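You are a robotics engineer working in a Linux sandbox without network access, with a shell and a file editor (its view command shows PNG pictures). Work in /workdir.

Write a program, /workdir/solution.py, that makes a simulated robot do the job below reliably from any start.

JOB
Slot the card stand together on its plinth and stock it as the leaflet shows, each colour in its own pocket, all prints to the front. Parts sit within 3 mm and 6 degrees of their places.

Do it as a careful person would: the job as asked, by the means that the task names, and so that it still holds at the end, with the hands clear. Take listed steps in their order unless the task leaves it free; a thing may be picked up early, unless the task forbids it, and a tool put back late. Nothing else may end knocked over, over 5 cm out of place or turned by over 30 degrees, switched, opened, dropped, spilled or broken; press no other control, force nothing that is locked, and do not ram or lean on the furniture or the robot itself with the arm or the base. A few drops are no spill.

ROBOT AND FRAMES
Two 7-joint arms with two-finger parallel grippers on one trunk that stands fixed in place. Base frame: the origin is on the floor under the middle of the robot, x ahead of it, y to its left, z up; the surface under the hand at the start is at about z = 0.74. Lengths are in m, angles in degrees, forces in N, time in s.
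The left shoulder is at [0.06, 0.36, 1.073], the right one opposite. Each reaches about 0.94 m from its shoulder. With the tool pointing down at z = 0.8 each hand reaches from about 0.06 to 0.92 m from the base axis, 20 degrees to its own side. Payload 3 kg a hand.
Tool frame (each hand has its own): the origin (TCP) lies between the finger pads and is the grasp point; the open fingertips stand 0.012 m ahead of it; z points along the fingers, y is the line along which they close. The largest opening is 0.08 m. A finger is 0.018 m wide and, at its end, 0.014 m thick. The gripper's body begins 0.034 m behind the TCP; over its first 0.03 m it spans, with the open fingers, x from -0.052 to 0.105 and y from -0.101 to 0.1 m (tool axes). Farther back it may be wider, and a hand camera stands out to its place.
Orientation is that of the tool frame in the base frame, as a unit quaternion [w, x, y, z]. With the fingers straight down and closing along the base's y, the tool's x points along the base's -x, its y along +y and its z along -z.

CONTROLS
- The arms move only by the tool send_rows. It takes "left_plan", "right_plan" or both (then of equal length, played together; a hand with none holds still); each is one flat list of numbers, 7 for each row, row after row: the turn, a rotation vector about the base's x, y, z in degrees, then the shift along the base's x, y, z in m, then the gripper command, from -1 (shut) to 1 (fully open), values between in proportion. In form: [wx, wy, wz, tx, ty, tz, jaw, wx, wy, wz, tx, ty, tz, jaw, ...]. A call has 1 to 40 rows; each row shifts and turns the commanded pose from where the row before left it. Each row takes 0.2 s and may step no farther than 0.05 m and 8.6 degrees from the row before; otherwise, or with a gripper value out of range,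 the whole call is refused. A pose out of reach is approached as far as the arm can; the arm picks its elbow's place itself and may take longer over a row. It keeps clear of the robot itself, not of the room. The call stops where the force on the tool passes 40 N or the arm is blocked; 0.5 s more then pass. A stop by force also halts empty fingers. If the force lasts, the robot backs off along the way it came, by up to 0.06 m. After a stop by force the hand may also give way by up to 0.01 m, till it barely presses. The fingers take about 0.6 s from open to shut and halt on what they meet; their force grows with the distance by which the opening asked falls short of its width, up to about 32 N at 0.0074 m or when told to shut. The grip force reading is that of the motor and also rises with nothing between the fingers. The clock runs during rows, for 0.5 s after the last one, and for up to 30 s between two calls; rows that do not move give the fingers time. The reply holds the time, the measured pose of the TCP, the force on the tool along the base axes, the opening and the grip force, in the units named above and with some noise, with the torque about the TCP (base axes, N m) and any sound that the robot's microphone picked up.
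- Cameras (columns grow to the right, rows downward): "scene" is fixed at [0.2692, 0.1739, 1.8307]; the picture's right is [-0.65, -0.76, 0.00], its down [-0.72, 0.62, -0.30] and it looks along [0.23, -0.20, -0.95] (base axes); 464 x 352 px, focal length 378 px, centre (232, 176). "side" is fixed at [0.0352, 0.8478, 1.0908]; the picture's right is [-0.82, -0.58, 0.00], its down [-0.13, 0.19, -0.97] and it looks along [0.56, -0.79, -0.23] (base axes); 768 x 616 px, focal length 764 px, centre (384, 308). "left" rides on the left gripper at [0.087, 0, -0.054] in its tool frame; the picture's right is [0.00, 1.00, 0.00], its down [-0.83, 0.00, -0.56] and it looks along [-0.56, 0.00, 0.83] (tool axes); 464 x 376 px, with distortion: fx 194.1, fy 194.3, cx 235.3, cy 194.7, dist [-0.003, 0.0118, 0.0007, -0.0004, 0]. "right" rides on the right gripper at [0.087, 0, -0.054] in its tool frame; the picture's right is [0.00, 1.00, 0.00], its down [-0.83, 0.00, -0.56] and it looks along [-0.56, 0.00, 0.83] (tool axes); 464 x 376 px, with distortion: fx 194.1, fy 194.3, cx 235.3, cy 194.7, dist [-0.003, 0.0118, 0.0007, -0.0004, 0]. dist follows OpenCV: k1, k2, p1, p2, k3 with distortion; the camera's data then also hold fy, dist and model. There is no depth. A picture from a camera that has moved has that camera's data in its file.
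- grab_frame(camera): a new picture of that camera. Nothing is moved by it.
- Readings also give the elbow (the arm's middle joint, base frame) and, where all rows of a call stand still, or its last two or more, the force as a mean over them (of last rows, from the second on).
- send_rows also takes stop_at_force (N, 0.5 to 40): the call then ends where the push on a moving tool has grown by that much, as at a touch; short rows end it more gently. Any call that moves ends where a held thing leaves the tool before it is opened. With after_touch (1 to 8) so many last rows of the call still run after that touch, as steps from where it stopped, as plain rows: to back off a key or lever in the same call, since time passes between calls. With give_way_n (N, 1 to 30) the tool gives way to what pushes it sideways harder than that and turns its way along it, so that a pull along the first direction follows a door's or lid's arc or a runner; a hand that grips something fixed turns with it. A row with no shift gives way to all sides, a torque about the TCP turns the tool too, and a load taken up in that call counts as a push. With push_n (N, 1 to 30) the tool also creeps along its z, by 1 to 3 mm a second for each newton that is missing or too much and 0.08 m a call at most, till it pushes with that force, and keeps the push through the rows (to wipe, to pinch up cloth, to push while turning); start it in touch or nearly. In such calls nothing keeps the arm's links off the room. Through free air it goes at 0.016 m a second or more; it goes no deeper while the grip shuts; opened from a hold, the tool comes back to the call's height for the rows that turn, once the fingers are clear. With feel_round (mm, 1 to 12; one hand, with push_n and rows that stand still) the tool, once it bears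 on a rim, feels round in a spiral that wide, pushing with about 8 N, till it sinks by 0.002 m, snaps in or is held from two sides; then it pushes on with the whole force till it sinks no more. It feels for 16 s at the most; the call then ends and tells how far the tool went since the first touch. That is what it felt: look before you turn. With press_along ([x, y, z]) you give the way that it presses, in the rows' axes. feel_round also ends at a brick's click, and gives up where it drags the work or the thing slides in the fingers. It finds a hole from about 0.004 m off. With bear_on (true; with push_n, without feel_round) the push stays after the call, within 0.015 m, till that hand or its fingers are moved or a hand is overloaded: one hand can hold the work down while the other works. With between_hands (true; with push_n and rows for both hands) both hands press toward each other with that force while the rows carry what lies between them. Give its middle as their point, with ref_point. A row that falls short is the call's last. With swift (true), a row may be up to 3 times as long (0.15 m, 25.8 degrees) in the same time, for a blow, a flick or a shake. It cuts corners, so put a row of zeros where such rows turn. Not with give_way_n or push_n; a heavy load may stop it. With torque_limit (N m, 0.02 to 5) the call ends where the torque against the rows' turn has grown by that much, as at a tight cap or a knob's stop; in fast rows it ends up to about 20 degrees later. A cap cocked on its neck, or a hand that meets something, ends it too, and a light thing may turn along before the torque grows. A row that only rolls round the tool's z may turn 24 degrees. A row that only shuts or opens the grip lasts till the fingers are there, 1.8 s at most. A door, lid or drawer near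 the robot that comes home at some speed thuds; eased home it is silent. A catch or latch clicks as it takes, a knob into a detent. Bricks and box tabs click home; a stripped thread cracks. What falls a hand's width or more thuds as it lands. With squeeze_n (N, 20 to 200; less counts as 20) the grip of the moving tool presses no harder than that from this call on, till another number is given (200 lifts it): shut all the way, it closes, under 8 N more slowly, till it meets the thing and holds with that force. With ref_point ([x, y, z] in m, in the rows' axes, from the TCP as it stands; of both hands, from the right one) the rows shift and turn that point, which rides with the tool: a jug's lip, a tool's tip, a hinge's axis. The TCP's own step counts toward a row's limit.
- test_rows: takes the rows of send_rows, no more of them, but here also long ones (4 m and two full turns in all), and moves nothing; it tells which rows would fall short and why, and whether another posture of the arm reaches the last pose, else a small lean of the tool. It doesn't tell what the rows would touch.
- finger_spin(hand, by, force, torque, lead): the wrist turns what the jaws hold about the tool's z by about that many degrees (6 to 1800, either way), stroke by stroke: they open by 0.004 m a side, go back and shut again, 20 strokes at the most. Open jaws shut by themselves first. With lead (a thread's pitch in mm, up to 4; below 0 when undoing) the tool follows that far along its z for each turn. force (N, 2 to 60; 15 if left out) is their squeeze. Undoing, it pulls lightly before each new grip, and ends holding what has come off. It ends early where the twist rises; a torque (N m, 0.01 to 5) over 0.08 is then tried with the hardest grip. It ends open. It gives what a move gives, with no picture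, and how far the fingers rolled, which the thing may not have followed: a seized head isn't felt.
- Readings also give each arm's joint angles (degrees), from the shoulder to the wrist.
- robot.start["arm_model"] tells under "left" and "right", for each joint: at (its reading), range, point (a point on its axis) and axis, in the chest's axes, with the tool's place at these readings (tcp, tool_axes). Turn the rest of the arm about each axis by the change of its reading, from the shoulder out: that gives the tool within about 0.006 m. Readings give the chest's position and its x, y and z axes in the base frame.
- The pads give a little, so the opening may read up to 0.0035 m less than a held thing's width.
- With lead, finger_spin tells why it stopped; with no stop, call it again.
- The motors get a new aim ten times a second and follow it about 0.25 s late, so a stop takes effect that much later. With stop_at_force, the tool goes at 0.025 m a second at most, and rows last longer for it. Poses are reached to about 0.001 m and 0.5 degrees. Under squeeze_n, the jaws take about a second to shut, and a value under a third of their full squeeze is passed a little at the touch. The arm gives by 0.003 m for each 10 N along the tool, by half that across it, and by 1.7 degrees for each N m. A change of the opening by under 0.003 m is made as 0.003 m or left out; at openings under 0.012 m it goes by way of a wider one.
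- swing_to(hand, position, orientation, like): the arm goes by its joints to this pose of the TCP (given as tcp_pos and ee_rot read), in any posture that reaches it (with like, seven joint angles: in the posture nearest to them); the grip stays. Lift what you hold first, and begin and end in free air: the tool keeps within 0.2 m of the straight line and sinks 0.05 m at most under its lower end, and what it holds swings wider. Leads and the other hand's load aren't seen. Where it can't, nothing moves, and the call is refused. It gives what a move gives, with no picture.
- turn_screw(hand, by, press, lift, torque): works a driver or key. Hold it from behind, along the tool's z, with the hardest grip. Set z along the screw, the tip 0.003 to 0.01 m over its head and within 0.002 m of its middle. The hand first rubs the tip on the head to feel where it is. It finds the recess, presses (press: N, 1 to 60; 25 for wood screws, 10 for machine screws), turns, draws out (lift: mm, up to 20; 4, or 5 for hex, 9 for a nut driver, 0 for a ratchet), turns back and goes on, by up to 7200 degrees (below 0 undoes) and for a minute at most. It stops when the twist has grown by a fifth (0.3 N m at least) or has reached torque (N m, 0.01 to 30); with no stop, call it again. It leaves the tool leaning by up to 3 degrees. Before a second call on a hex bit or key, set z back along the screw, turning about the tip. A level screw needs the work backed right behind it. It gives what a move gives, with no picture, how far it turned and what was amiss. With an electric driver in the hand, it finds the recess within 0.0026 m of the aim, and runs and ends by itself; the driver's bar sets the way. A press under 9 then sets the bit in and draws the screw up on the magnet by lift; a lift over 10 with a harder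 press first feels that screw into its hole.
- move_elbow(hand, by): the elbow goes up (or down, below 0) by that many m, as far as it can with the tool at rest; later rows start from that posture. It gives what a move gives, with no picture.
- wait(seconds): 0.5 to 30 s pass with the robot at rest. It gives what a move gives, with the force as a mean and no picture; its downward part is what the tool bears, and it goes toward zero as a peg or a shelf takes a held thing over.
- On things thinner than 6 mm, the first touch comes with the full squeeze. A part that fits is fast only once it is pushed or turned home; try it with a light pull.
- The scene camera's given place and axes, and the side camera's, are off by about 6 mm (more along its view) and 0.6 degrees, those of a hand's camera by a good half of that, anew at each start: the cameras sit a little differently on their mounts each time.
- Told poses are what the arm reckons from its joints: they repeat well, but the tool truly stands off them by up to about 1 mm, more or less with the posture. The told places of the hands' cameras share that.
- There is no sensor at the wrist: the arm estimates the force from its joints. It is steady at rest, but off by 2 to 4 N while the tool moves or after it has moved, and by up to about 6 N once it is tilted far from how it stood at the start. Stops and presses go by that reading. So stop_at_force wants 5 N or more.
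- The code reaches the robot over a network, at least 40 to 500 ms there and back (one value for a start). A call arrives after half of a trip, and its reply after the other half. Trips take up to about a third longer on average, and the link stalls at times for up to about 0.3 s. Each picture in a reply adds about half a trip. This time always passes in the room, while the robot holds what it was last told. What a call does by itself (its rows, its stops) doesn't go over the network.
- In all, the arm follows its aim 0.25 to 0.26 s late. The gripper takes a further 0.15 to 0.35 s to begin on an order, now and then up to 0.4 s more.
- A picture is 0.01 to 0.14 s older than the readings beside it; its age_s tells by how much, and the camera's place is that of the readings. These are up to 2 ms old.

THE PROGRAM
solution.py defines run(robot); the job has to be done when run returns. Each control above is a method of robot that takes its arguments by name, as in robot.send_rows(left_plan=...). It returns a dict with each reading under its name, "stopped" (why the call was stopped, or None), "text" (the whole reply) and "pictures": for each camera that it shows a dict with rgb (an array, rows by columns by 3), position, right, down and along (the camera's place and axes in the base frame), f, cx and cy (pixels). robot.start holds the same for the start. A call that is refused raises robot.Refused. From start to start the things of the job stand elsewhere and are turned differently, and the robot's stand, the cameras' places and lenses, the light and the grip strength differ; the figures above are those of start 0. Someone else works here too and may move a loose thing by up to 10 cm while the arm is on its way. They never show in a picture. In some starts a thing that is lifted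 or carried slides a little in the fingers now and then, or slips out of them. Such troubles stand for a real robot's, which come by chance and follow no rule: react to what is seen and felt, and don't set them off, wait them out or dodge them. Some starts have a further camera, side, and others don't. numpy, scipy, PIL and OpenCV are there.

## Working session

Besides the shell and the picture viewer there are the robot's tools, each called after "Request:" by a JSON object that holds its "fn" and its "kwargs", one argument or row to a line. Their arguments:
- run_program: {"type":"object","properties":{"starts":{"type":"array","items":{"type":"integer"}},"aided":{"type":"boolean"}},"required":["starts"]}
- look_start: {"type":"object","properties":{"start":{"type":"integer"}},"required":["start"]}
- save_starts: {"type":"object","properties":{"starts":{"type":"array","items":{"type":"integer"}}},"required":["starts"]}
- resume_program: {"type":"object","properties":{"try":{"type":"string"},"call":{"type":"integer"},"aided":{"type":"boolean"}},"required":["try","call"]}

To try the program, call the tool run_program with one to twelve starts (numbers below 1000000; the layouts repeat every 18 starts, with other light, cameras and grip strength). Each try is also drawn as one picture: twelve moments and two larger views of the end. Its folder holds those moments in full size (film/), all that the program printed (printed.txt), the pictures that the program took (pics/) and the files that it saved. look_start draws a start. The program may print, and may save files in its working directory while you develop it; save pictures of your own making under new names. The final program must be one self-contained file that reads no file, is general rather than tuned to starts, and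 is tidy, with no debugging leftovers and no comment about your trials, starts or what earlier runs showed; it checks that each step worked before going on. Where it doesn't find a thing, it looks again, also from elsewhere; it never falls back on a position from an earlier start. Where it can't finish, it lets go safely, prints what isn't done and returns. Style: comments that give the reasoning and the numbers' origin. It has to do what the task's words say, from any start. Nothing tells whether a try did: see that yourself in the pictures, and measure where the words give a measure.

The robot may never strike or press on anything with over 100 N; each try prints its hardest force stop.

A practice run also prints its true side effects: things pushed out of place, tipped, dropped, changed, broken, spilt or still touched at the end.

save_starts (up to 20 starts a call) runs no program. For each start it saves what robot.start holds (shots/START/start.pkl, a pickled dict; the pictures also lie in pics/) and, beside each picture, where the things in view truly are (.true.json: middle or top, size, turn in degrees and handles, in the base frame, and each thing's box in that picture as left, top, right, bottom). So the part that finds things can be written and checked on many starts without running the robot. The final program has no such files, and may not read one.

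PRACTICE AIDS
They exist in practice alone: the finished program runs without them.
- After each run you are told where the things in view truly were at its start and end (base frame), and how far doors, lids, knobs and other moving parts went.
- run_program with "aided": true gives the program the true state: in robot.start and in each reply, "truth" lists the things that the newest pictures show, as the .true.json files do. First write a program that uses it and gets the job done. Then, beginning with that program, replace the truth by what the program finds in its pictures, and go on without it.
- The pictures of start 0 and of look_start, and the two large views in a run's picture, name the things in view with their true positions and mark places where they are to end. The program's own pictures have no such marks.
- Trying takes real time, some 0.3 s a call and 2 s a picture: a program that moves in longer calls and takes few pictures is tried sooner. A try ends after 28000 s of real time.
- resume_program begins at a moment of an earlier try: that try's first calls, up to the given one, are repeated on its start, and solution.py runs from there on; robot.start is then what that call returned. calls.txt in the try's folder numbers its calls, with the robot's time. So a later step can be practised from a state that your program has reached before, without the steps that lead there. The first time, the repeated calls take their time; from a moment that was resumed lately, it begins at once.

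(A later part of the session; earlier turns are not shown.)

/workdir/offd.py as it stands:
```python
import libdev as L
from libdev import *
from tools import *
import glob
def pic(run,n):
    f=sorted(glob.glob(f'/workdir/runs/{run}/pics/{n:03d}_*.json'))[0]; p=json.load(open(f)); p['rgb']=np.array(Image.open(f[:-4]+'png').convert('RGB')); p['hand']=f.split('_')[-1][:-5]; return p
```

Request:
{"fn": "run_program", "kwargs": {
  "starts": [50,51,52,53,54,55,56,57,58,59,60,61]
}}

```text
start 50: the program ran to its end; ended at 1169 s after 665 calls; force stops 0; side effects: none; picture: runs/027_start50/film.png
truly, at the start (base frame, m): card stand plinth middle [0.602, 0.127, 0.748], turned -89.0 degrees; price sign middle [0.461, 0.448, 0.77], turned -105.0 degrees; low cross board middle [0.504, 0.437, 0.777], turned -105.0 degrees; cross board middle [0.548, 0.425, 0.792], turned -105.0 degrees; cross board middle [0.591, 0.413, 0.792], turned -105.0 degrees; tall cross board middle [0.635, 0.401, 0.797], turned -105.0 degrees; stepped cheek middle [0.678, 0.389, 0.802], turned -105.0 degrees; stepped cheek middle [0.721, 0.377, 0.802], turned -105.0 degrees; pocket shelf middle [0.445, -0.21, 0.778], turned -90.0 degrees; pocket shelf middle [0.496, -0.255, 0.778], turned 88.0 degrees; pocket shelf middle [0.563, -0.21, 0.778], turned -90.0 degrees; note card pack middle [0.678, -0.266, 0.798], turned -90.0 degrees; note card pack middle [0.753, -0.095, 0.798], turned -170.0 degrees; note card pack middle [0.622, -0.266, 0.798], turned -90.0 degrees; note card pack middle [0.75, -0.223, 0.798], turned 110.0 degrees; note card pack middle [0.678, -0.154, 0.798], turned -90.0 degrees
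truly, at the end (base frame, m): card stand plinth middle [0.601, 0.127, 0.748], turned -89.0 degrees; price sign middle [0.527, 0.126, 0.767], turned -89.0 degrees; low cross board middle [0.558, 0.126, 0.787], turned 91.0 degrees; cross board middle [0.594, 0.126, 0.802], turned 91.0 degrees; cross board middle [0.63, 0.127, 0.832], turned -89.0 degrees; tall cross board middle [0.666, 0.128, 0.867], turned -89.0 degrees; stepped cheek middle [0.614, 0.057, 0.799], turned 1.0 degrees; stepped cheek middle [0.61, 0.197, 0.799], turned 1.0 degrees; pocket shelf middle [0.612, 0.127, 0.842], turned 91.0 degrees; pocket shelf middle [0.648, 0.128, 0.872], turned 91.0 degrees; pocket shelf middle [0.575, 0.126, 0.812], turned -89.0 degrees; note card pack middle [0.575, 0.169, 0.837], turned -89.0 degrees; note card pack middle [0.578, 0.08, 0.837], turned -89.0 degrees; note card pack middle [0.611, 0.169, 0.867], turned -89.0 degrees; note card pack middle [0.613, 0.083, 0.867], turned -89.0 degrees; note card pack middle [0.647, 0.171, 0.897], turned -88.0 degrees

start 51: the program ran to its end; ended at 1164 s after 657 calls; force stops 0; side effects: none; picture: runs/027_start51/film.png
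truly, at the start (base frame, m): card stand plinth middle [0.5, -0.017, 0.748], turned -106.0 degrees; price sign middle [0.38, 0.258, 0.77], turned -92.0 degrees; low cross board middle [0.425, 0.256, 0.777], turned -92.0 degrees; cross board middle [0.47, 0.254, 0.792], turned -92.0 degrees; cross board middle [0.515, 0.252, 0.792], turned -92.0 degrees; tall cross board middle [0.56, 0.25, 0.797], turned -92.0 degrees; stepped cheek middle [0.605, 0.248, 0.802], turned -92.0 degrees; stepped cheek middle [0.65, 0.246, 0.802], turned -92.0 degrees; pocket shelf middle [0.345, -0.31, 0.778], turned -90.0 degrees; pocket shelf middle [0.404, -0.31, 0.778], turned -90.0 degrees; pocket shelf middle [0.463, -0.31, 0.778], turned -90.0 degrees; note card pack middle [0.578, -0.366, 0.798], turned -90.0 degrees; note card pack middle [0.65, -0.219, 0.798], turned -47.0 degrees; note card pack middle [0.522, -0.366, 0.798], turned -90.0 degrees; note card pack middle [0.725, -0.383, 0.752], turned -127.0 degrees; note card pack middle [0.578, -0.254, 0.798], turned -90.0 degrees
truly, at the end (base frame, m): card stand plinth middle [0.5, -0.018, 0.748], turned -106.0 degrees; price sign middle [0.429, 0.002, 0.767], turned -106.0 degrees; low cross board middle [0.459, -0.006, 0.787], turned -106.0 degrees; cross board middle [0.494, -0.016, 0.802], turned -106.0 degrees; cross board middle [0.529, -0.026, 0.832], turned -106.0 degrees; tall cross board middle [0.563, -0.036, 0.867], turned -106.0 degrees; stepped cheek middle [0.492, -0.088, 0.799], turned -16.0 degrees; stepped cheek middle [0.53, 0.046, 0.799], turned -16.0 degrees; pocket shelf middle [0.477, -0.011, 0.812], turned 74.0 degrees; pocket shelf middle [0.546, -0.03, 0.872], turned -106.0 degrees; pocket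 shelf middle [0.511, -0.021, 0.842], turned -106.0 degrees; note card pack middle [0.488, 0.031, 0.837], turned -106.0 degrees; note card pack middle [0.464, -0.053, 0.837], turned -106.0 degrees; note card pack middle [0.523, 0.02, 0.867], turned -106.0 degrees; note card pack middle [0.498, -0.065, 0.867], turned -106.0 degrees; note card pack middle [0.557, 0.011, 0.897], turned -106.0 degrees

start 52: the program ran to its end; ended at 1038 s after 629 calls; force stops 0; side effects: none; picture: runs/027_start52/film.png
truly, at the start (base frame, m): card stand plinth middle [0.468, -0.022, 0.748], turned -87.0 degrees; price sign middle [0.31, 0.227, 0.77], turned -75.0 degrees; low cross board middle [0.353, 0.239, 0.777], turned -75.0 degrees; cross board middle [0.397, 0.25, 0.792], turned -75.0 degrees; cross board middle [0.44, 0.262, 0.792], turned -75.0 degrees; tall cross board middle [0.484, 0.273, 0.797], turned -75.0 degrees; stepped cheek middle [0.527, 0.285, 0.802], turned -75.0 degrees; stepped cheek middle [0.571, 0.296, 0.802], turned -75.0 degrees; pocket shelf middle [0.276, -0.261, 0.778], turned -106.0 degrees; pocket shelf middle [0.349, -0.305, 0.778], turned -92.0 degrees; pocket shelf middle [0.418, -0.359, 0.778], turned -88.0 degrees; note card pack middle [0.543, -0.391, 0.798], turned -30.0 degrees; note card pack middle [0.593, -0.31, 0.798], turned 3.0 degrees; note card pack middle [0.467, -0.457, 0.795], turned -102.0 degrees; note card pack middle [0.698, -0.323, 0.79], turned 22.0 degrees; note card pack middle [0.54, -0.221, 0.798], turned 142.0 degrees
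truly, at the end (base frame, m): card stand plinth middle [0.469, -0.022, 0.748], turned -87.0 degrees; price sign middle [0.367, -0.027, 0.752], turned -87.0 degrees; low cross board middle [0.426, -0.024, 0.787], turned -87.0 degrees; cross board middle [0.462, -0.023, 0.802], turned -88.0 degrees; cross board middle [0.498, -0.021, 0.832], turned -87.0 degrees; tall cross board middle [0.534, -0.019, 0.867], turned -87.0 degrees; stepped cheek middle [0.483, -0.092, 0.799], turned 3.0 degrees; stepped cheek middle [0.477, 0.048, 0.799], turned 3.0 degrees; pocket shelf middle [0.516, -0.022, 0.872], turned 93.0 degrees; pocket shelf middle [0.48, -0.022, 0.842], turned 93.0 degrees; pocket shelf middle [0.444, -0.024, 0.812], turned -87.0 degrees; note card pack middle [0.443, 0.018, 0.837], turned -87.0 degrees; note card pack middle [0.447, -0.068, 0.837], turned -87.0 degrees; note card pack middle [0.478, 0.021, 0.867], turned -87.0 degrees; note card pack middle [0.482, -0.066, 0.867], turned -87.0 degrees; note card pack middle [0.514, 0.022, 0.897], turned -88.0 degrees

start 53: the program ran to its end; ended at 745 s after 421 calls; force stops 0; side effects: none; picture: runs/027_start53/film.png
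truly, at the start (base frame, m): card stand plinth middle [0.469, -0.024, 0.748], turned -96.0 degrees; price sign middle [0.308, 0.271, 0.77], turned -89.0 degrees; low cross board middle [0.353, 0.272, 0.777], turned -89.0 degrees; cross board middle [0.398, 0.273, 0.792], turned -89.0 degrees; cross board middle [0.443, 0.274, 0.792], turned -89.0 degrees; tall cross board middle [0.488, 0.275, 0.797], turned -89.0 degrees; stepped cheek middle [0.533, 0.276, 0.802], turned -89.0 degrees; stepped cheek middle [0.578, 0.276, 0.802], turned -89.0 degrees; pocket shelf middle [0.295, -0.31, 0.778], turned -90.0 degrees; pocket shelf middle [0.354, -0.31, 0.778], turned -90.0 degrees; pocket shelf middle [0.413, -0.31, 0.778], turned -90.0 degrees; note card pack middle [0.616, -0.508, 0.752], turned 178.0 degrees; note card pack middle [0.712, -0.327, 0.79], turned 69.0 degrees; note card pack middle [0.472, -0.366, 0.798], turned -90.0 degrees; note card pack middle [0.634, -0.376, 0.795], turned 16.0 degrees; note card pack middle [0.528, -0.254, 0.798], turned -90.0 degrees
truly, at the end (base frame, m): card stand plinth middle [0.468, -0.024, 0.748], turned -96.0 degrees; price sign middle [0.321, -0.228, 0.77], turned -150.0 degrees; low cross board middle [0.425, -0.019, 0.787], turned -96.0 degrees; cross board middle [0.461, -0.023, 0.802], turned 84.0 degrees; cross board middle [0.497, -0.027, 0.832], turned -96.0 degrees; tall cross board middle [0.532, -0.03, 0.867], turned -96.0 degrees; stepped cheek middle [0.472, -0.095, 0.799], turned -6.0 degrees; stepped cheek middle [0.486, 0.045, 0.799], turned -6.0 degrees; pocket shelf middle [0.478, -0.025, 0.842], turned 84.0 degrees; pocket shelf middle [0.514, -0.029, 0.872], turned 84.0 degrees; pocket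 shelf middle [0.443, -0.022, 0.812], turned -96.0 degrees; note card pack middle [0.616, -0.508, 0.752], turned 178.0 degrees; note card pack middle [0.712, -0.327, 0.79], turned 69.0 degrees; note card pack middle [0.472, -0.366, 0.798], turned -90.0 degrees; note card pack middle [0.634, -0.376, 0.795], turned 16.0 degrees; note card pack middle [0.528, -0.254, 0.798], turned -90.0 degrees
Stopped, since the right camera cannot get a view. Not in place: price sign, pink pack, red pack, yellow pack, green pack, blue pack, purple pack.

start 54: the program ran to its end; ended at 1129 s after 603 calls; force stops 0; side effects: none; picture: runs/027_start54/film.png
truly, at the start (base frame, m): card stand plinth middle [0.516, -0.044, 0.748], turned -94.0 degrees; price sign middle [0.38, 0.315, 0.77], turned -72.0 degrees; low cross board middle [0.423, 0.329, 0.777], turned -72.0 degrees; cross board middle [0.466, 0.342, 0.792], turned -72.0 degrees; cross board middle [0.509, 0.356, 0.792], turned -72.0 degrees; tall cross board middle [0.552, 0.37, 0.797], turned -72.0 degrees; stepped cheek middle [0.595, 0.384, 0.802], turned -72.0 degrees; stepped cheek middle [0.637, 0.398, 0.802], turned -72.0 degrees; pocket shelf middle [0.3, -0.325, 0.773], turned -87.0 degrees; pocket shelf middle [0.404, -0.31, 0.778], turned -90.0 degrees; pocket shelf middle [0.463, -0.31, 0.778], turned -90.0 degrees; note card pack middle [0.578, -0.366, 0.798], turned -90.0 degrees; note card pack middle [0.632, -0.24, 0.798], turned 72.0 degrees; note card pack middle [0.522, -0.366, 0.798], turned -90.0 degrees; note card pack middle [0.7, -0.311, 0.79], turned -121.0 degrees; note card pack middle [0.578, -0.254, 0.798], turned -90.0 degrees
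truly, at the end (base frame, m): card stand plinth middle [0.516, -0.043, 0.748], turned -94.0 degrees; price sign middle [0.442, -0.039, 0.767], turned -94.0 degrees; low cross board middle [0.473, -0.041, 0.787], turned -94.0 degrees; cross board middle [0.509, -0.043, 0.802], turned -94.0 degrees; cross board middle [0.545, -0.045, 0.832], turned -94.0 degrees; tall cross board middle [0.581, -0.048, 0.867], turned -94.0 degrees; stepped cheek middle [0.523, -0.114, 0.799], turned -4.0 degrees; stepped cheek middle [0.531, 0.026, 0.799], turned -4.0 degrees; pocket shelf middle [0.491, -0.041, 0.812], turned 87.0 degrees; pocket shelf middle [0.563, -0.047, 0.872], turned 87.0 degrees; pocket shelf middle [0.528, -0.044, 0.842], turned -94.0 degrees; note card pack middle [0.494, 0.002, 0.837], turned -93.0 degrees; note card pack middle [0.489, -0.085, 0.837], turned -94.0 degrees; note card pack middle [0.529, 0.0, 0.867], turned -94.0 degrees; note card pack middle [0.524, -0.088, 0.867], turned -93.0 degrees; note card pack middle [0.565, -0.004, 0.897], turned -93.0 degrees

start 55: the program ran to its end; ended at 2446 s after 1275 calls; force stops 0; side effects: none; picture: runs/027_start55/film.png
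truly, at the start (base frame, m): card stand plinth middle [0.528, -0.066, 0.748], turned -90.0 degrees; price sign middle [0.383, 0.251, 0.77], turned -96.0 degrees; low cross board middle [0.428, 0.246, 0.777], turned -96.0 degrees; cross board middle [0.473, 0.241, 0.792], turned -96.0 degrees; cross board middle [0.518, 0.236, 0.792], turned -96.0 degrees; tall cross board middle [0.562, 0.231, 0.797], turned -96.0 degrees; stepped cheek middle [0.607, 0.226, 0.802], turned -96.0 degrees; stepped cheek middle [0.652, 0.221, 0.802], turned -96.0 degrees; pocket shelf middle [0.345, -0.36, 0.778], turned -90.0 degrees; pocket shelf middle [0.404, -0.36, 0.778], turned -90.0 degrees; pocket shelf middle [0.463, -0.36, 0.778], turned -90.0 degrees; note card pack middle [0.624, -0.543, 0.752], turned -2.0 degrees; note card pack middle [0.701, -0.405, 0.79], turned 46.0 degrees; note card pack middle [0.525, -0.472, 0.798], turned 75.0 degrees; note card pack middle [0.791, -0.304, 0.79], turned 0.0 degrees; note card pack middle [0.578, -0.304, 0.798], turned -90.0 degrees
truly, at the end (base frame, m): card stand plinth middle [0.528, -0.066, 0.748], turned -90.0 degrees; price sign middle [0.466, -0.067, 0.771], turned -90.0 degrees; low cross board middle [0.485, -0.067, 0.787], turned -90.0 degrees; cross board middle [0.521, -0.067, 0.802], turned -90.0 degrees; cross board middle [0.557, -0.067, 0.832], turned -90.0 degrees; tall cross board middle [0.593, -0.067, 0.867], turned -90.0 degrees; stepped cheek middle [0.539, -0.137, 0.799], turned 0.0 degrees; stepped cheek middle [0.539, 0.004, 0.799], turned 0.0 degrees; pocket shelf middle [0.502, -0.066, 0.812], turned 90.0 degrees; pocket shelf middle [0.574, -0.067, 0.872], turned 90.0 degrees; pocket shelf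 middle [0.538, -0.066, 0.842], turned -90.0 degrees; note card pack middle [0.624, -0.543, 0.752], turned -2.0 degrees; note card pack middle [0.701, -0.405, 0.79], turned 46.0 degrees; note card pack middle [0.525, -0.472, 0.798], turned 75.0 degrees; note card pack middle [0.791, -0.304, 0.79], turned 0.0 degrees; note card pack middle [0.578, -0.304, 0.798], turned -90.0 degrees
Stopped, since the price sign is not to be found. Not in place: price sign, pink pack, red pack, yellow pack, green pack, blue pack, purple pack.

start 56: the program ran to its end; ended at 1332 s after 682 calls; force stops 0; side effects: none; picture: runs/027_start56/film.png
truly, at the start (base frame, m): card stand plinth middle [0.618, -0.04, 0.748], turned -95.0 degrees; price sign middle [0.48, 0.283, 0.77], turned -70.0 degrees; low cross board middle [0.522, 0.298, 0.777], turned -70.0 degrees; cross board middle [0.564, 0.314, 0.792], turned -70.0 degrees; cross board middle [0.607, 0.329, 0.792], turned -70.0 degrees; tall cross board middle [0.649, 0.344, 0.797], turned -70.0 degrees; stepped cheek middle [0.691, 0.359, 0.802], turned -70.0 degrees; stepped cheek middle [0.734, 0.374, 0.802], turned -70.0 degrees; pocket shelf middle [0.455, -0.375, 0.778], turned -86.0 degrees; pocket shelf middle [0.504, -0.31, 0.778], turned -90.0 degrees; pocket shelf middle [0.572, -0.337, 0.778], turned -94.0 degrees; note card pack middle [0.796, -0.441, 0.79], turned -54.0 degrees; note card pack middle [0.804, -0.347, 0.79], turned 29.0 degrees; note card pack middle [0.622, -0.366, 0.798], turned -90.0 degrees; note card pack middle [0.813, -0.219, 0.768], turned 50.0 degrees; note card pack middle [0.678, -0.254, 0.798], turned -90.0 degrees
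truly, at the end (base frame, m): card stand plinth middle [0.618, -0.04, 0.748], turned -95.0 degrees; price sign middle [0.544, -0.034, 0.767], turned -95.0 degrees; low cross board middle [0.575, -0.037, 0.787], turned -95.0 degrees; cross board middle [0.611, -0.04, 0.802], turned -95.0 degrees; cross board middle [0.647, -0.043, 0.832], turned -95.0 degrees; tall cross board middle [0.683, -0.046, 0.867], turned -95.0 degrees; stepped cheek middle [0.623, -0.111, 0.799], turned -5.0 degrees; stepped cheek middle [0.635, 0.028, 0.799], turned -5.0 degrees; pocket shelf middle [0.629, -0.042, 0.842], turned 85.0 degrees; pocket shelf middle [0.665, -0.044, 0.872], turned -95.0 degrees; pocket shelf middle [0.593, -0.038, 0.812], turned -95.0 degrees; note card pack middle [0.597, 0.006, 0.837], turned -96.0 degrees; note card pack middle [0.59, -0.082, 0.837], turned -96.0 degrees; note card pack middle [0.634, 0.001, 0.867], turned -96.0 degrees; note card pack middle [0.625, -0.086, 0.867], turned -96.0 degrees; note card pack middle [0.67, -0.003, 0.897], turned -96.0 degrees

start 57: the program ran to its end; ended at 1468 s after 768 calls; force stops 0; side effects: none; picture: runs/027_start57/film.png
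truly, at the start (base frame, m): card stand plinth middle [0.464, -0.015, 0.748], turned -95.0 degrees; price sign middle [0.314, 0.242, 0.77], turned -82.0 degrees; low cross board middle [0.359, 0.248, 0.777], turned -82.0 degrees; cross board middle [0.403, 0.255, 0.792], turned -82.0 degrees; cross board middle [0.448, 0.262, 0.792], turned -82.0 degrees; tall cross board middle [0.492, 0.268, 0.797], turned -82.0 degrees; stepped cheek middle [0.537, 0.275, 0.802], turned -82.0 degrees; stepped cheek middle [0.581, 0.282, 0.802], turned -82.0 degrees; pocket shelf middle [0.295, -0.31, 0.778], turned -90.0 degrees; pocket shelf middle [0.354, -0.31, 0.778], turned -90.0 degrees; pocket shelf middle [0.413, -0.31, 0.778], turned -90.0 degrees; note card pack middle [0.537, -0.418, 0.798], turned 167.0 degrees; note card pack middle [0.533, -0.144, 0.766], turned 51.0 degrees; note card pack middle [0.472, -0.366, 0.798], turned -90.0 degrees; note card pack middle [0.654, -0.356, 0.79], turned -17.0 degrees; note card pack middle [0.528, -0.254, 0.798], turned -90.0 degrees
truly, at the end (base frame, m): card stand plinth middle [0.463, -0.016, 0.748], turned -95.0 degrees; price sign middle [0.39, -0.009, 0.767], turned -95.0 degrees; low cross board middle [0.421, -0.012, 0.787], turned -95.0 degrees; cross board middle [0.456, -0.015, 0.802], turned -95.0 degrees; cross board middle [0.492, -0.018, 0.832], turned -95.0 degrees; tall cross board middle [0.528, -0.022, 0.867], turned -95.0 degrees; stepped cheek middle [0.468, -0.087, 0.799], turned -5.0 degrees; stepped cheek middle [0.48, 0.053, 0.799], turned -5.0 degrees; pocket shelf middle [0.474, -0.017, 0.842], turned 85.0 degrees; pocket shelf middle [0.51, -0.02, 0.872], turned 85.0 degrees; pocket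 shelf middle [0.439, -0.014, 0.812], turned -95.0 degrees; note card pack middle [0.442, 0.031, 0.837], turned -95.0 degrees; note card pack middle [0.434, -0.058, 0.837], turned -95.0 degrees; note card pack middle [0.478, 0.027, 0.867], turned -95.0 degrees; note card pack middle [0.47, -0.06, 0.867], turned -95.0 degrees; note card pack middle [0.514, 0.024, 0.897], turned -96.0 degrees

start 58: the program ran to its end; ended at 1357 s after 754 calls; force stops 0; side effects: none; picture: runs/027_start58/film.png
truly, at the start (base frame, m): card stand plinth middle [0.472, -0.012, 0.748], turned -88.0 degrees; price sign middle [0.31, 0.23, 0.77], turned -78.0 degrees; low cross board middle [0.354, 0.239, 0.777], turned -78.0 degrees; cross board middle [0.398, 0.248, 0.792], turned -78.0 degrees; cross board middle [0.442, 0.258, 0.792], turned -78.0 degrees; tall cross board middle [0.486, 0.267, 0.797], turned -78.0 degrees; stepped cheek middle [0.53, 0.276, 0.802], turned -78.0 degrees; stepped cheek middle [0.574, 0.285, 0.802], turned -78.0 degrees; pocket shelf middle [0.293, -0.37, 0.778], turned 79.0 degrees; pocket shelf middle [0.359, -0.321, 0.778], turned -90.0 degrees; pocket shelf middle [0.418, -0.322, 0.778], turned -90.0 degrees; note card pack middle [0.615, -0.512, 0.752], turned -136.0 degrees; note card pack middle [0.678, -0.275, 0.752], turned 70.0 degrees; note card pack middle [0.476, -0.378, 0.798], turned -90.0 degrees; note card pack middle [0.675, -0.382, 0.752], turned 69.0 degrees; note card pack middle [0.53, -0.204, 0.798], turned 104.0 degrees
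truly, at the end (base frame, m): card stand plinth middle [0.472, -0.012, 0.748], turned -88.0 degrees; price sign middle [0.398, -0.015, 0.767], turned -88.0 degrees; low cross board middle [0.429, -0.014, 0.787], turned -88.0 degrees; cross board middle [0.465, -0.013, 0.802], turned -88.0 degrees; cross board middle [0.501, -0.011, 0.832], turned -88.0 degrees; tall cross board middle [0.537, -0.01, 0.867], turned -88.0 degrees; stepped cheek middle [0.486, -0.082, 0.799], turned 2.0 degrees; stepped cheek middle [0.48, 0.058, 0.799], turned 2.0 degrees; pocket shelf middle [0.447, -0.013, 0.812], turned -88.0 degrees; pocket shelf middle [0.519, -0.01, 0.872], turned 93.0 degrees; pocket shelf middle [0.483, -0.013, 0.842], turned 92.0 degrees; note card pack middle [0.445, 0.032, 0.837], turned -88.0 degrees; note card pack middle [0.448, -0.058, 0.837], turned -87.0 degrees; note card pack middle [0.481, 0.03, 0.867], turned -87.0 degrees; note card pack middle [0.486, -0.058, 0.867], turned -88.0 degrees; note card pack middle [0.517, 0.033, 0.897], turned -87.0 degrees

start 59: the program ran to its end; ended at 1282 s after 671 calls; force stops 0; side effects: none; picture: runs/027_start59/film.png
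truly, at the start (base frame, m): card stand plinth middle [0.457, -0.013, 0.748], turned -92.0 degrees; price sign middle [0.316, 0.361, 0.77], turned -100.0 degrees; low cross board middle [0.36, 0.353, 0.777], turned -100.0 degrees; cross board middle [0.404, 0.346, 0.792], turned -100.0 degrees; cross board middle [0.449, 0.338, 0.792], turned -100.0 degrees; tall cross board middle [0.493, 0.33, 0.797], turned -100.0 degrees; stepped cheek middle [0.537, 0.322, 0.802], turned -100.0 degrees; stepped cheek middle [0.582, 0.314, 0.802], turned -100.0 degrees; pocket shelf middle [0.295, -0.26, 0.778], turned -90.0 degrees; pocket shelf middle [0.354, -0.26, 0.778], turned -90.0 degrees; pocket shelf middle [0.413, -0.26, 0.778], turned -90.0 degrees; note card pack middle [0.543, -0.445, 0.752], turned -151.0 degrees; note card pack middle [0.568, -0.195, 0.798], turned 90.0 degrees; note card pack middle [0.395, -0.415, 0.79], turned 42.0 degrees; note card pack middle [0.652, -0.329, 0.79], turned 127.0 degrees; note card pack middle [0.528, -0.204, 0.798], turned -90.0 degrees
truly, at the end (base frame, m): card stand plinth middle [0.458, -0.013, 0.748], turned -92.0 degrees; price sign middle [0.384, -0.01, 0.767], turned -92.0 degrees; low cross board middle [0.415, -0.012, 0.787], turned -92.0 degrees; cross board middle [0.451, -0.013, 0.802], turned -92.0 degrees; cross board middle [0.487, -0.014, 0.832], turned -92.0 degrees; tall cross board middle [0.523, -0.015, 0.867], turned -92.0 degrees; stepped cheek middle [0.467, -0.083, 0.799], turned -2.0 degrees; stepped cheek middle [0.472, 0.057, 0.799], turned -2.0 degrees; pocket shelf middle [0.47, -0.015, 0.842], turned -92.0 degrees; pocket shelf middle [0.505, -0.014, 0.872], turned 88.0 degrees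; pocket shelf middle [0.434, -0.013, 0.812], turned -92.0 degrees; note card pack middle [0.434, 0.03, 0.837], turned -92.0 degrees; note card pack middle [0.43, -0.055, 0.837], turned -92.0 degrees; note card pack middle [0.471, 0.031, 0.867], turned -92.0 degrees; note card pack middle [0.468, -0.057, 0.867], turned -92.0 degrees; note card pack middle [0.507, 0.03, 0.897], turned -92.0 degrees

start 60: the program ran to its end; ended at 1277 s after 648 calls; force stops 0; side effects: none; picture: runs/027_start60/film.png
truly, at the start (base frame, m): card stand plinth middle [0.571, 0.018, 0.748], turned -87.0 degrees; price sign middle [0.414, 0.271, 0.77], turned -74.0 degrees; low cross board middle [0.457, 0.283, 0.777], turned -74.0 degrees; cross board middle [0.5, 0.296, 0.792], turned -74.0 degrees; cross board middle [0.544, 0.308, 0.792], turned -74.0 degrees; tall cross board middle [0.587, 0.321, 0.797], turned -74.0 degrees; stepped cheek middle [0.63, 0.333, 0.802], turned -74.0 degrees; stepped cheek middle [0.673, 0.346, 0.802], turned -74.0 degrees; pocket shelf middle [0.395, -0.26, 0.778], turned -90.0 degrees; pocket shelf middle [0.454, -0.26, 0.778], turned -90.0 degrees; pocket shelf middle [0.513, -0.26, 0.778], turned -90.0 degrees; note card pack middle [0.746, -0.39, 0.79], turned 136.0 degrees; note card pack middle [0.766, -0.283, 0.79], turned 149.0 degrees; note card pack middle [0.572, -0.316, 0.798], turned -90.0 degrees; note card pack middle [0.724, -0.161, 0.796], turned -163.0 degrees; note card pack middle [0.628, -0.204, 0.798], turned -90.0 degrees
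truly, at the end (base frame, m): card stand plinth middle [0.571, 0.018, 0.748], turned -87.0 degrees; price sign middle [0.497, 0.014, 0.767], turned -86.0 degrees; low cross board middle [0.529, 0.016, 0.787], turned -86.0 degrees; cross board middle [0.565, 0.018, 0.802], turned -87.0 degrees; cross board middle [0.601, 0.02, 0.832], turned -86.0 degrees; tall cross board middle [0.636, 0.022, 0.867], turned -86.0 degrees; stepped cheek middle [0.587, -0.051, 0.799], turned 3.0 degrees; stepped cheek middle [0.578, 0.089, 0.799], turned 3.0 degrees; pocket shelf middle [0.583, 0.02, 0.842], turned 94.0 degrees; pocket shelf middle [0.619, 0.022, 0.872], turned -86.0 degrees; pocket shelf middle [0.547, 0.018, 0.812], turned -87.0 degrees; note card pack middle [0.544, 0.059, 0.837], turned -86.0 degrees; note card pack middle [0.549, -0.027, 0.837], turned -86.0 degrees; note card pack middle [0.58, 0.063, 0.867], turned -86.0 degrees; note card pack middle [0.585, -0.025, 0.867], turned -86.0 degrees; note card pack middle [0.616, 0.065, 0.897], turned -86.0 degrees

start 61: the program ran to its end; ended at 1285 s after 708 calls; force stops 0; side effects: none; picture: runs/027_start61/film.png
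truly, at the start (base frame, m): card stand plinth middle [0.458, -0.002, 0.748], turned -102.0 degrees; price sign middle [0.315, 0.293, 0.77], turned -76.0 degrees; low cross board middle [0.358, 0.304, 0.777], turned -76.0 degrees; cross board middle [0.402, 0.314, 0.792], turned -76.0 degrees; cross board middle [0.446, 0.325, 0.792], turned -76.0 degrees; tall cross board middle [0.489, 0.336, 0.797], turned -76.0 degrees; stepped cheek middle [0.533, 0.347, 0.802], turned -76.0 degrees; stepped cheek middle [0.577, 0.357, 0.802], turned -76.0 degrees; pocket shelf middle [0.295, -0.31, 0.778], turned -90.0 degrees; pocket shelf middle [0.354, -0.31, 0.778], turned -90.0 degrees; pocket shelf middle [0.413, -0.31, 0.778], turned -90.0 degrees; note card pack middle [0.539, -0.397, 0.798], turned 96.0 degrees; note card pack middle [0.587, -0.335, 0.798], turned -81.0 degrees; note card pack middle [0.472, -0.366, 0.798], turned -90.0 degrees; note card pack middle [0.738, -0.367, 0.79], turned 32.0 degrees; note card pack middle [0.528, -0.254, 0.798], turned -90.0 degrees
truly, at the end (base frame, m): card stand plinth middle [0.457, -0.002, 0.748], turned -102.0 degrees; price sign middle [0.385, 0.014, 0.767], turned -102.0 degrees; low cross board middle [0.415, 0.007, 0.787], turned -102.0 degrees; cross board middle [0.451, -0.001, 0.802], turned -103.0 degrees; cross board middle [0.486, -0.009, 0.832], turned -102.0 degrees; tall cross board middle [0.521, -0.016, 0.867], turned -102.0 degrees; stepped cheek middle [0.453, -0.073, 0.799], turned -12.0 degrees; stepped cheek middle [0.483, 0.064, 0.799], turned -12.0 degrees; pocket shelf middle [0.467, -0.005, 0.842], turned 77.0 degrees; pocket shelf middle [0.504, -0.012, 0.872], turned 78.0 degrees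; pocket shelf middle [0.432, 0.003, 0.812], turned -103.0 degrees; note card pack middle [0.442, 0.046, 0.837], turned -103.0 degrees; note card pack middle [0.425, -0.038, 0.837], turned -103.0 degrees; note card pack middle [0.477, 0.036, 0.867], turned -102.0 degrees; note card pack middle [0.458, -0.047, 0.867], turned -102.0 degrees; note card pack middle [0.512, 0.031, 0.897], turned -102.0 degrees
Stopped, since there is no way to grasp the yellow pack. Not in place: see above.
```

```bash
cd /workdir && cat tr.sh sl.sh vend.py; ls runs/027_start50 | grep -v pkl; bash tr.sh 027 110 14
```

```text
# tr.sh run : troubles, with the part at hand
for d in runs/$1*; do echo "== $d"; awk '/ADVANCE/{p=$3 $4} /TROUBLE|NOT |left the tool|SETDOWN/{s=$0; if(s~/left the tool/ && s!~/TROUBLE|NOT/) s=$1 " SLIP " $7 $8 $9 $10 $11; sub(/TROUBLE in /,"",s); k=s; sub(/^\[[0-9]*\] */,"",k); if(k!=l && s~/^\[/) print p, substr(s,1,'${2:-90}'); l=k}' $d/log.txt | head -${3:-9}; done
sl () 
{ 
    awk -v a=$2 -v b=$3 '{n=substr($1,2)+0} n>=a&&n<=b' runs/$1/log.txt | sed -E "s/ eye .*//; s/stopped.*/STOP/; s/\{.*\} t [0-9.]+//; s/ +/ /g" | cut -c1-${4:-130}
}
import cv2,sys,glob,numpy as np
ims=[]
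for r in sys.argv[1:]:
    f=sorted(glob.glob(f'runs/{r}/film/*'))[-1]; im=cv2.imread(f); print(f,im.shape)
    ims.append(cv2.resize(im,(560,int(560*im.shape[0]/im.shape[1]))))
h=max(i.shape[0] for i in ims); ims=[np.pad(i,((0,h-i.shape[0]),(0,0),(0,0))) for i in ims]
if len(ims)%2: ims.append(0*ims[0])
cv2.imwrite('v/a.png',np.vstack([np.hstack(ims[i:i+2]) for i in range(0,len(ims),2)]))
calls.txt
film
film.png
log.txt
pics
printed.txt
solution.py
== runs/027_start50
== runs/027_start51
pricesign [382] pick : there is no free way for the right hand
redpack [535]   SETDOWN red pack [ 0.47 -0.39  0.8 ] [0. 0. 1.]
== runs/027_start52
== runs/027_start53
pricesign [384]   SETDOWN price sign [ 0.32 -0.22  0.75] [0. 0. 1.]
pricesign [399] inspect : the right camera cannot get a view
== runs/027_start54
== runs/027_start55
cheek1 [71] SLIP [574.3-136.7952.]
cheek1 [71] insert : stopped in row 1 (left hand): the held thing left the tool
board3 [234] SLIP [518.8235.8955.8]F[-1.7,
board3 [234] insert : stopped in row 3 (left hand): the held thing left the tool
pricesign [590] search : the price sign is not to be found
== runs/027_start56
redpack [518]   SETDOWN red pack [ 0.49 -0.37  0.76] [0. 1. 0.]
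redpack [537]   SETDOWN red pack [ 0.71 -0.39  0.8 ] [0. 0. 1.]
redpack [558]   SETDOWN red pack [ 0.47 -0.28  0.79] [1. 0. 0.]
== runs/027_start57
cheek1 [69]   SETDOWN yellow pack [0.32 0.06 0.79] [0. 0. 1.]
pricesign [391]   SETDOWN yellow pack [ 0.41 -0.3   0.8 ] [0. 0. 1.]
pinkpack [498] SLIP [442.430.7915.4]F[1.2,
pinkpack [498] pick : stopped in row 4 (right hand): the held thing left the tool
pinkpack [521]   SETDOWN pink pack [ 0.55 -0.36  0.8 ] [0. 0. 1.]
purplepack [711] SLIP [471.4-253.9880.3]F
purplepack [711] pick : stopped in row 4 (right hand): the held thing left the tool
== runs/027_start58
yellowpack [453]   SETDOWN green pack [ 0.41 -0.24  0.8 ] [0. 0. 1.]
yellowpack [474]   SETDOWN yellow pack [ 0.56 -0.25  0.76] [0. 1. 0.]
yellowpack [494]   SETDOWN yellow pack [ 0.56 -0.25  0.8 ] [0. 0. 1.]
redpack [582]   SETDOWN red pack [ 0.56 -0.33  0.8 ] [0. 0. 1.]
redpack [621]   SETDOWN red pack [ 0.56 -0.33  0.79] [1. 0. 0.]
purplepack [705]   SETDOWN purple pack [ 0.46 -0.36  0.8 ] [0. 0. 1.]
== runs/027_start59
pricesign [374]   SETDOWN price sign [0.37 0.17 0.74] [0. 0. 1.]
pinkpack [473]   SETDOWN pink pack [ 0.53 -0.34  0.8 ] [0. 0. 1.]
== runs/027_start60
== runs/027_start61
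pricesign [379]   SETDOWN price sign [0.59 0.17 0.74] [0. 0. 1.]
pinkpack [436]   SETDOWN pink pack [0.59 0.17 0.78] [-1.  0.  0.]
pinkpack [467]   SETDOWN pink pack [ 0.32 -0.22  0.8 ] [0. 0. 1.]
yellowpack [706] next_move : there is no way to grasp the yellow pack
```

```bash
cd /workdir && . ./sl.sh; grep -n "ADVANCE price\|ADVANCE pink\|ADVANCE yellow" runs/027_start52/log.txt | head; a=$(grep "ADVANCE price" runs/027_start52/log.txt | head -1 | tr -d '[' | cut -d']' -f1); sl 027_start52 $a $((a+42)) 150 | grep -v "swing"
```

```text
439:[374] ADVANCE price sign
482:[410] ADVANCE pink pack
533:[445] ADVANCE yellow pack
[374] fit 2 plinth:0.99/303 shelf 2:0.95/80 board 1:0.97/254 board 2:0.99/138 board 3:0.98/107 board 4:0.96/96 cheek 1:0.97/30 cheek 2:0.85/20 shelf 1
[374] REL shelf 2 [ 0.37 -0.5 0. 0.05 -0.05 -0.02]
[374] ADVANCE price sign
[374] inspect price sign right
[375] send_ l 2 t 593.7 [419.8 -24.6 936. ] F [-0.5, -0.4, -2.3] gap 15.0 
[378] send_ r 5 t 601.4 [ 532.8 -177.5 1075.8] F [-0.1, 1.4, -4.0] gap 80.0 
[380] send_ r 1 t 605.2 [288. 218.9 898.7] F [0.0, 1.3, -0.3] gap 80.0 
[381] fit 1 price sign:1.00/48 | price sign[ 0.12 -0.03 -0.13 0.06 -0.01 -0.03]
[381] pick price sign right cost 2.8 w 70 open 80 at [ 0. 0. 34.] dir [-0. 0.57 -0.82] lean [ 0.55 0.15 -0.82]
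[383] fit 1 price sign:0.63/52 | price sign[-0.23 -0.46 -0.06 -0.03 -0.03 0.15]
[383] fit 2 price sign:0.81/100 | price sign[-0.12 -0.35 0.15 -0.06 0.01 0.16]
[384] send_ r 1 t 611.0 [279.5 219. 826.4] F [0.1, 1.4, 1.1] gap 80.0 
[385] send_ r 1 t 611.9 [287.1 220.6 814.4] F [0.4, 1.7, 2.0] gap 80.0 
[386] send_ r 9 [309.1 227.1 781.2] F [0.7, 1.4, 0.8] gap 80.0 
[387] send_ r 1 [308.9 227.2 781.2] F [0.8, 1.4, 0.9] gap 70.0 
[388] send_ r 4 t 617.5 [309.2 226.5 822. ] F [0.1, 2.3, -0.2] gap 70.0 
[388] heights (np.int64(18), np.int64(12))
[390] send_ r 1 t 620.3 [395.1 -25.9 879. ] F [0.4, 1.2, 1.3] gap 70.0 
[391] fit 1 plinth:0.99/79 board 1:0.99/86 board 2:1.00/146 board 3:1.00/182 board 4:0.67/15 cheek 1:0.80/5 cheek 2:1.00/5 shelf 1:0.89/87 shelf 2:0.9
[392] send_ r 3 t 622.0 [395.6 -25.5 811.3] F [-0.2, 0.7, 2.4] gap 70.0 
[395] send_ l 1 t 629.1 [421.3 130.2 815.5] F [2.7, -0.9, -1.2] gap 80.0 
[398] fit 2 plinth:0.95/190 price sign:0.64/110 board 1:0.93/236 board 2:0.99/237 board 3:0.90/89 board 4:1.00/30 cheek 1:1.00/20 cheek 2:0.97/37 shel
[398] RIVAL price sign [-0.07 -1.55 -4.41 0.02 0. 0.04]
[398] fit 2 plinth:0.94/186 price sign:0.93/103 board 1:0.95/235 board 2:0.99/238 board 3:0.90/89 board 4:1.00/30 cheek 1:1.00/20 cheek 2:0.95/37 shel
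[398] REL price sign [-0.44 -1.39 28.06 -0.04 0.18 0.07]
[399] send_ r 1 t 633.0 [395.5 -25.9 811.4] F [-0.5, -0.1, 3.6] gap 70.0 
[400] send_ r 3 [396.3 -26.6 802.8] F [-0.4, 1.2, 2.6] gap 70.0 
[402] fit 2 plinth:0.94/177 price sign:0.91/123 board 1:0.99/236 board 2:1.00/215 board 3:0.92/89 board 4:1.00/30 cheek 1:0.94/18 cheek 2:0.92/38 shel
[402] REL price sign [ 0.36 -0.39 19.28 0.03 0.17 0.01]
[403] send_ r 2 t 636.1 [396.8 -26. 801.4] F [0.6, 1.0, 1.8] gap 70.0 
[404] send_ r 13 [396.1 -25.9 789.5] F [1.2, 1.2, 2.4] gap 70.0 STOP
[406] fit 2 plinth:0.81/173 price sign:0.92/87 board 1:1.00/213 board 2:0.99/175 board 3:0.91/89 board 4:1.00/30 cheek 1:0.95/19 cheek 2:0.95/40 shelf
[406] REL price sign [-0.25 -0.66 5.97 0.05 0.18 0.06]
[407] send_ r 1 t 640.6 [397.3 -25.9 789.4] F [0.9, 1.6, 2.3] gap 80.0 
[408] send_ r 4 t 642.0 [365.9 -27.9 834.6] F [-0.7, 0.7, 1.3] gap 80.0 
[410] fit 2 plinth:0.82/235 price sign:0.85/85 board 1:0.99/294 board 2:1.00/281 board 3:0.88/93 board 4:0.93/30 cheek 1:0.80/20 cheek 2:0.97/37 shelf
[410] fit 2 plinth:0.82/234 price sign:0.86/85 board 1:1.00/293 board 2:1.00/281 board 3:0.88/92 board 4:0.90/30 cheek 1:0.80/20 cheek 2:0.95/37 shelf
[410] REL price sign [-0.13 0.53 -0.01 -1.17 -0.31 -0.26]
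[410] ADVANCE pink pack
[410] inspect pink pack right
[411] send_ r 2 t 649.0 [365.3 -27.5 890. ] F [1.2, 1.5, 1.9] gap 80.0 
[413] send_ r 3 t 652.5 [ 491.3 -302.3 879. ] F [0.2, 1.7, -0.6] gap 80.0 
[416] send_ r 1 t 656.6 [ 545.3 -402.9 912.1] F [0.4, -0.1, -0.8] gap 80.0 
```

```bash
cd /workdir && . ./sl.sh; a=$(grep "ADVANCE price" runs/027_start55/log.txt | head -1 | tr -d '[' | cut -d']' -f1); sl 027_start55 $((a+8)) $((a+52)) 150 | grep -v "swing"; cat vo.py
```

```text
[418] send_ r 18 t 816.2 [334.9 240.9 890.6] F [-1.6, 2.5, 0.0] gap 15.0 right hand out of reach, approached as far as the arm can:row 18 (row 18: the
[420] send_ r 1 t 820.7 [342.9 250.4 923.7] F [2.3, 0.9, 1.6] gap 80.0 
[421] fit 1 price sign:0.55/40 | price sign[-0.72 -0.95 -0.12 0.18 -0.1 0.02]
[421] SEARCH base rack
[429] fit 3 rack:0.80/475 price sign:0.51/63 | rack[ 1.55 5.75 0. -0. -0. 0.02]
[429] fit 3 rack:0.77/475 price sign:0.51/63 | rack[ 5.19 1.02 0. -0. -0. -0.79]
[429] fit 3 rack:0.77/475 price sign:0.52/63 | rack[ 5.19 -2.98 0. -0. -0. -0.79]
[429] fit 3 rack:0.77/475 price sign:0.52/63 | rack[ 5.2 5.02 0. -0. -0. -0.78]
[434] send_ r 1 t 860.8 [449.6 247.5 885.6] F [1.4, 4.0, -1.2] gap 80.0 
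[437] fit 2 price sign:0.65/127 | price sign[-2.32 -0.74 0.83 -0.26 -0.24 0.11]
[437] pick price sign right cost 4.3 w 70 open 80 at [ 0. 0. 34.] dir [ 0. 0.42 -0.91] lean [ 0.42 -0.05 -0.91]
[439] fit 1 price sign:0.96/73 | price sign[ 0.58 -1.37 -0.77 0.38 0.15 -0.04]
[439] fit 3 price sign:0.76/162 | price sign[ 0.32 -1.6 -0.75 0.22 0.06 -0.14]
[440] send_ r 1 t 874.1 [365.8 253.6 833.6] F [1.2, 0.9, -0.7] gap 80.0 
[441] send_ r 1 t 875.2 [369.3 252.7 818.8] F [1.2, 1.9, -0.8] gap 80.0 
[442] send_ r 9 [386.7 250.7 782.5] F [-0.8, 2.8, -1.1] gap 80.0 
[443] send_ r 1 [386.4 250.8 782.4] F [-0.7, 2.8, -0.5] gap 69.9 
[444] send_ r 5 t 881.8 [386.4 250.6 822.4] F [-0.7, 0.7, -0.7] gap 69.9 
[444] heights (np.int64(18), np.int64(12))
[446] send_ r 1 t 886.0 [452.9 -67. 880.5] F [-0.7, 2.8, 0.8] gap 69.9 
[447] fit 1 plinth:0.99/200 board 1:0.91/182 board 2:0.94/17 board 3:0.00/0 board 4:0.00/0 cheek 1:1.00/18 cheek 2:0.89/18 shelf 1:0.00/0 shelf 2:0.96
[448] send_ r 3 t 888.5 [453. -67. 812.7] F [1.1, 1.7, 0.8] gap 69.9 
[453] fit 2 plinth:0.97/352 price sign:0.66/80 board 1:0.94/122 board 2:0.98/93 board 3:1.00/87 board 4:0.99/70 cheek 1:0.96/23 cheek 2:0.93/43 shelf 
[453] fit 2 plinth:0.97/352 price sign:0.68/79 board 1:0.93/122 board 2:0.98/93 board 3:1.00/86 board 4:0.99/70 cheek 1:1.00/20 cheek 2:0.93/43 shelf 
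[453] REL price sign [-0.1 2.66 32.98 -0.03 -0.12 0.15]
[454] send_ r 1 t 898.5 [449.6 -66.9 808.2] F [1.5, 1.4, -0.3] gap 69.9 
[455] send_ r 3 [449.4 -67.5 800.4] F [1.2, 1.5, -0.8] gap 69.9 
[457] fit 2 plinth:0.97/348 price sign:0.55/80 board 1:0.91/170 board 2:0.98/94 board 3:1.00/87 board 4:0.96/70 cheek 1:0.95/21 cheek 2:0.89/38 shelf 
[457] fit 2 plinth:0.97/347 price sign:0.55/80 board 1:0.93/172 board 2:0.98/94 board 3:1.00/87 board 4:0.96/70 cheek 1:0.95/21 cheek 2:0.89/38 shelf 
[457] REL price sign [ 0.85 -2.37 20.52 -0.05 -0.15 0.19]
[458] send_ r 2 t 904.7 [451.7 -66.9 799.5] F [1.0, 1.0, -0.8] gap 69.9 
[459] send_ r 14 [451.5 -66.9 790.1] F [0.0, 0.2, -0.7] gap 69.9 STOP
[461] fit 2 plinth:0.95/293 price sign:0.29/52 board 1:0.92/86 board 2:0.98/94 board 3:1.00/87 board 4:0.94/70 cheek 1:1.00/22 cheek 2:0.95/37 shelf 1
[461] RIVAL price sign [ 0.03 -0.03 -15.99 0. -0.05 0.01]
[461] fit 2 plinth:0.97/292 price sign:0.60/45 board 1:0.92/86 board 2:0.98/94 board 3:1.00/87 board 4:0.94/70 cheek 1:1.00/22 cheek 2:0.95/37 shelf 1
[461] REL price sign [ 0.37 -1.11 -5.84 -0.05 -0.31 0.25]
# vo.py run:call[:k] ... -> crops round the snapshot's part in all its views, with overlay
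from offd import *
import glob,sys
L.note=lambda *a:None
rows=[]
for a in sys.argv[1:]:
    run,call,*k=a.split(':'); k=int(k[0]) if k else 3
    f=sorted(glob.glob(f'runs/{run}/s{int(call):04d}_[mi]_*.pkl'))[0]; J,V=unsnap(f); S=J.scene
    t=[x for x in S.things if tag(x)==f.split('_')[-1][:-4]][0]; ims=[]
    for v in V[:2]:
        c=((v.project(put(t.T,t.shape.middle))+.5)*k).astype(int)
        im=np.pad(ov(v,[t],k,S.known()),((300,300),(300,300),(0,0))); c=np.clip(c,0,np.array(v.size)*k); ims.append(im[c[1]+150:c[1]+450,c[0]+100:c[0]+500])
    rows.append(np.hstack(ims+[0*ims[0]]*(2-len(ims))))
cv2.imwrite('v/a.png',np.vstack(rows)[...,::-1])
```

```bash
cd /workdir && python vo.py 027_start52:398 027_start52:406 027_start52:410 && cp v/a.png v/b.png && python vo.py 027_start55:453 027_start55:457 027_start55:461 && python -c "
import cv2,numpy as np
cv2.imwrite('v/a.png',np.hstack([cv2.imread('v/b.png'),cv2.imread('v/a.png')]))"
```

```text
(no output)
```

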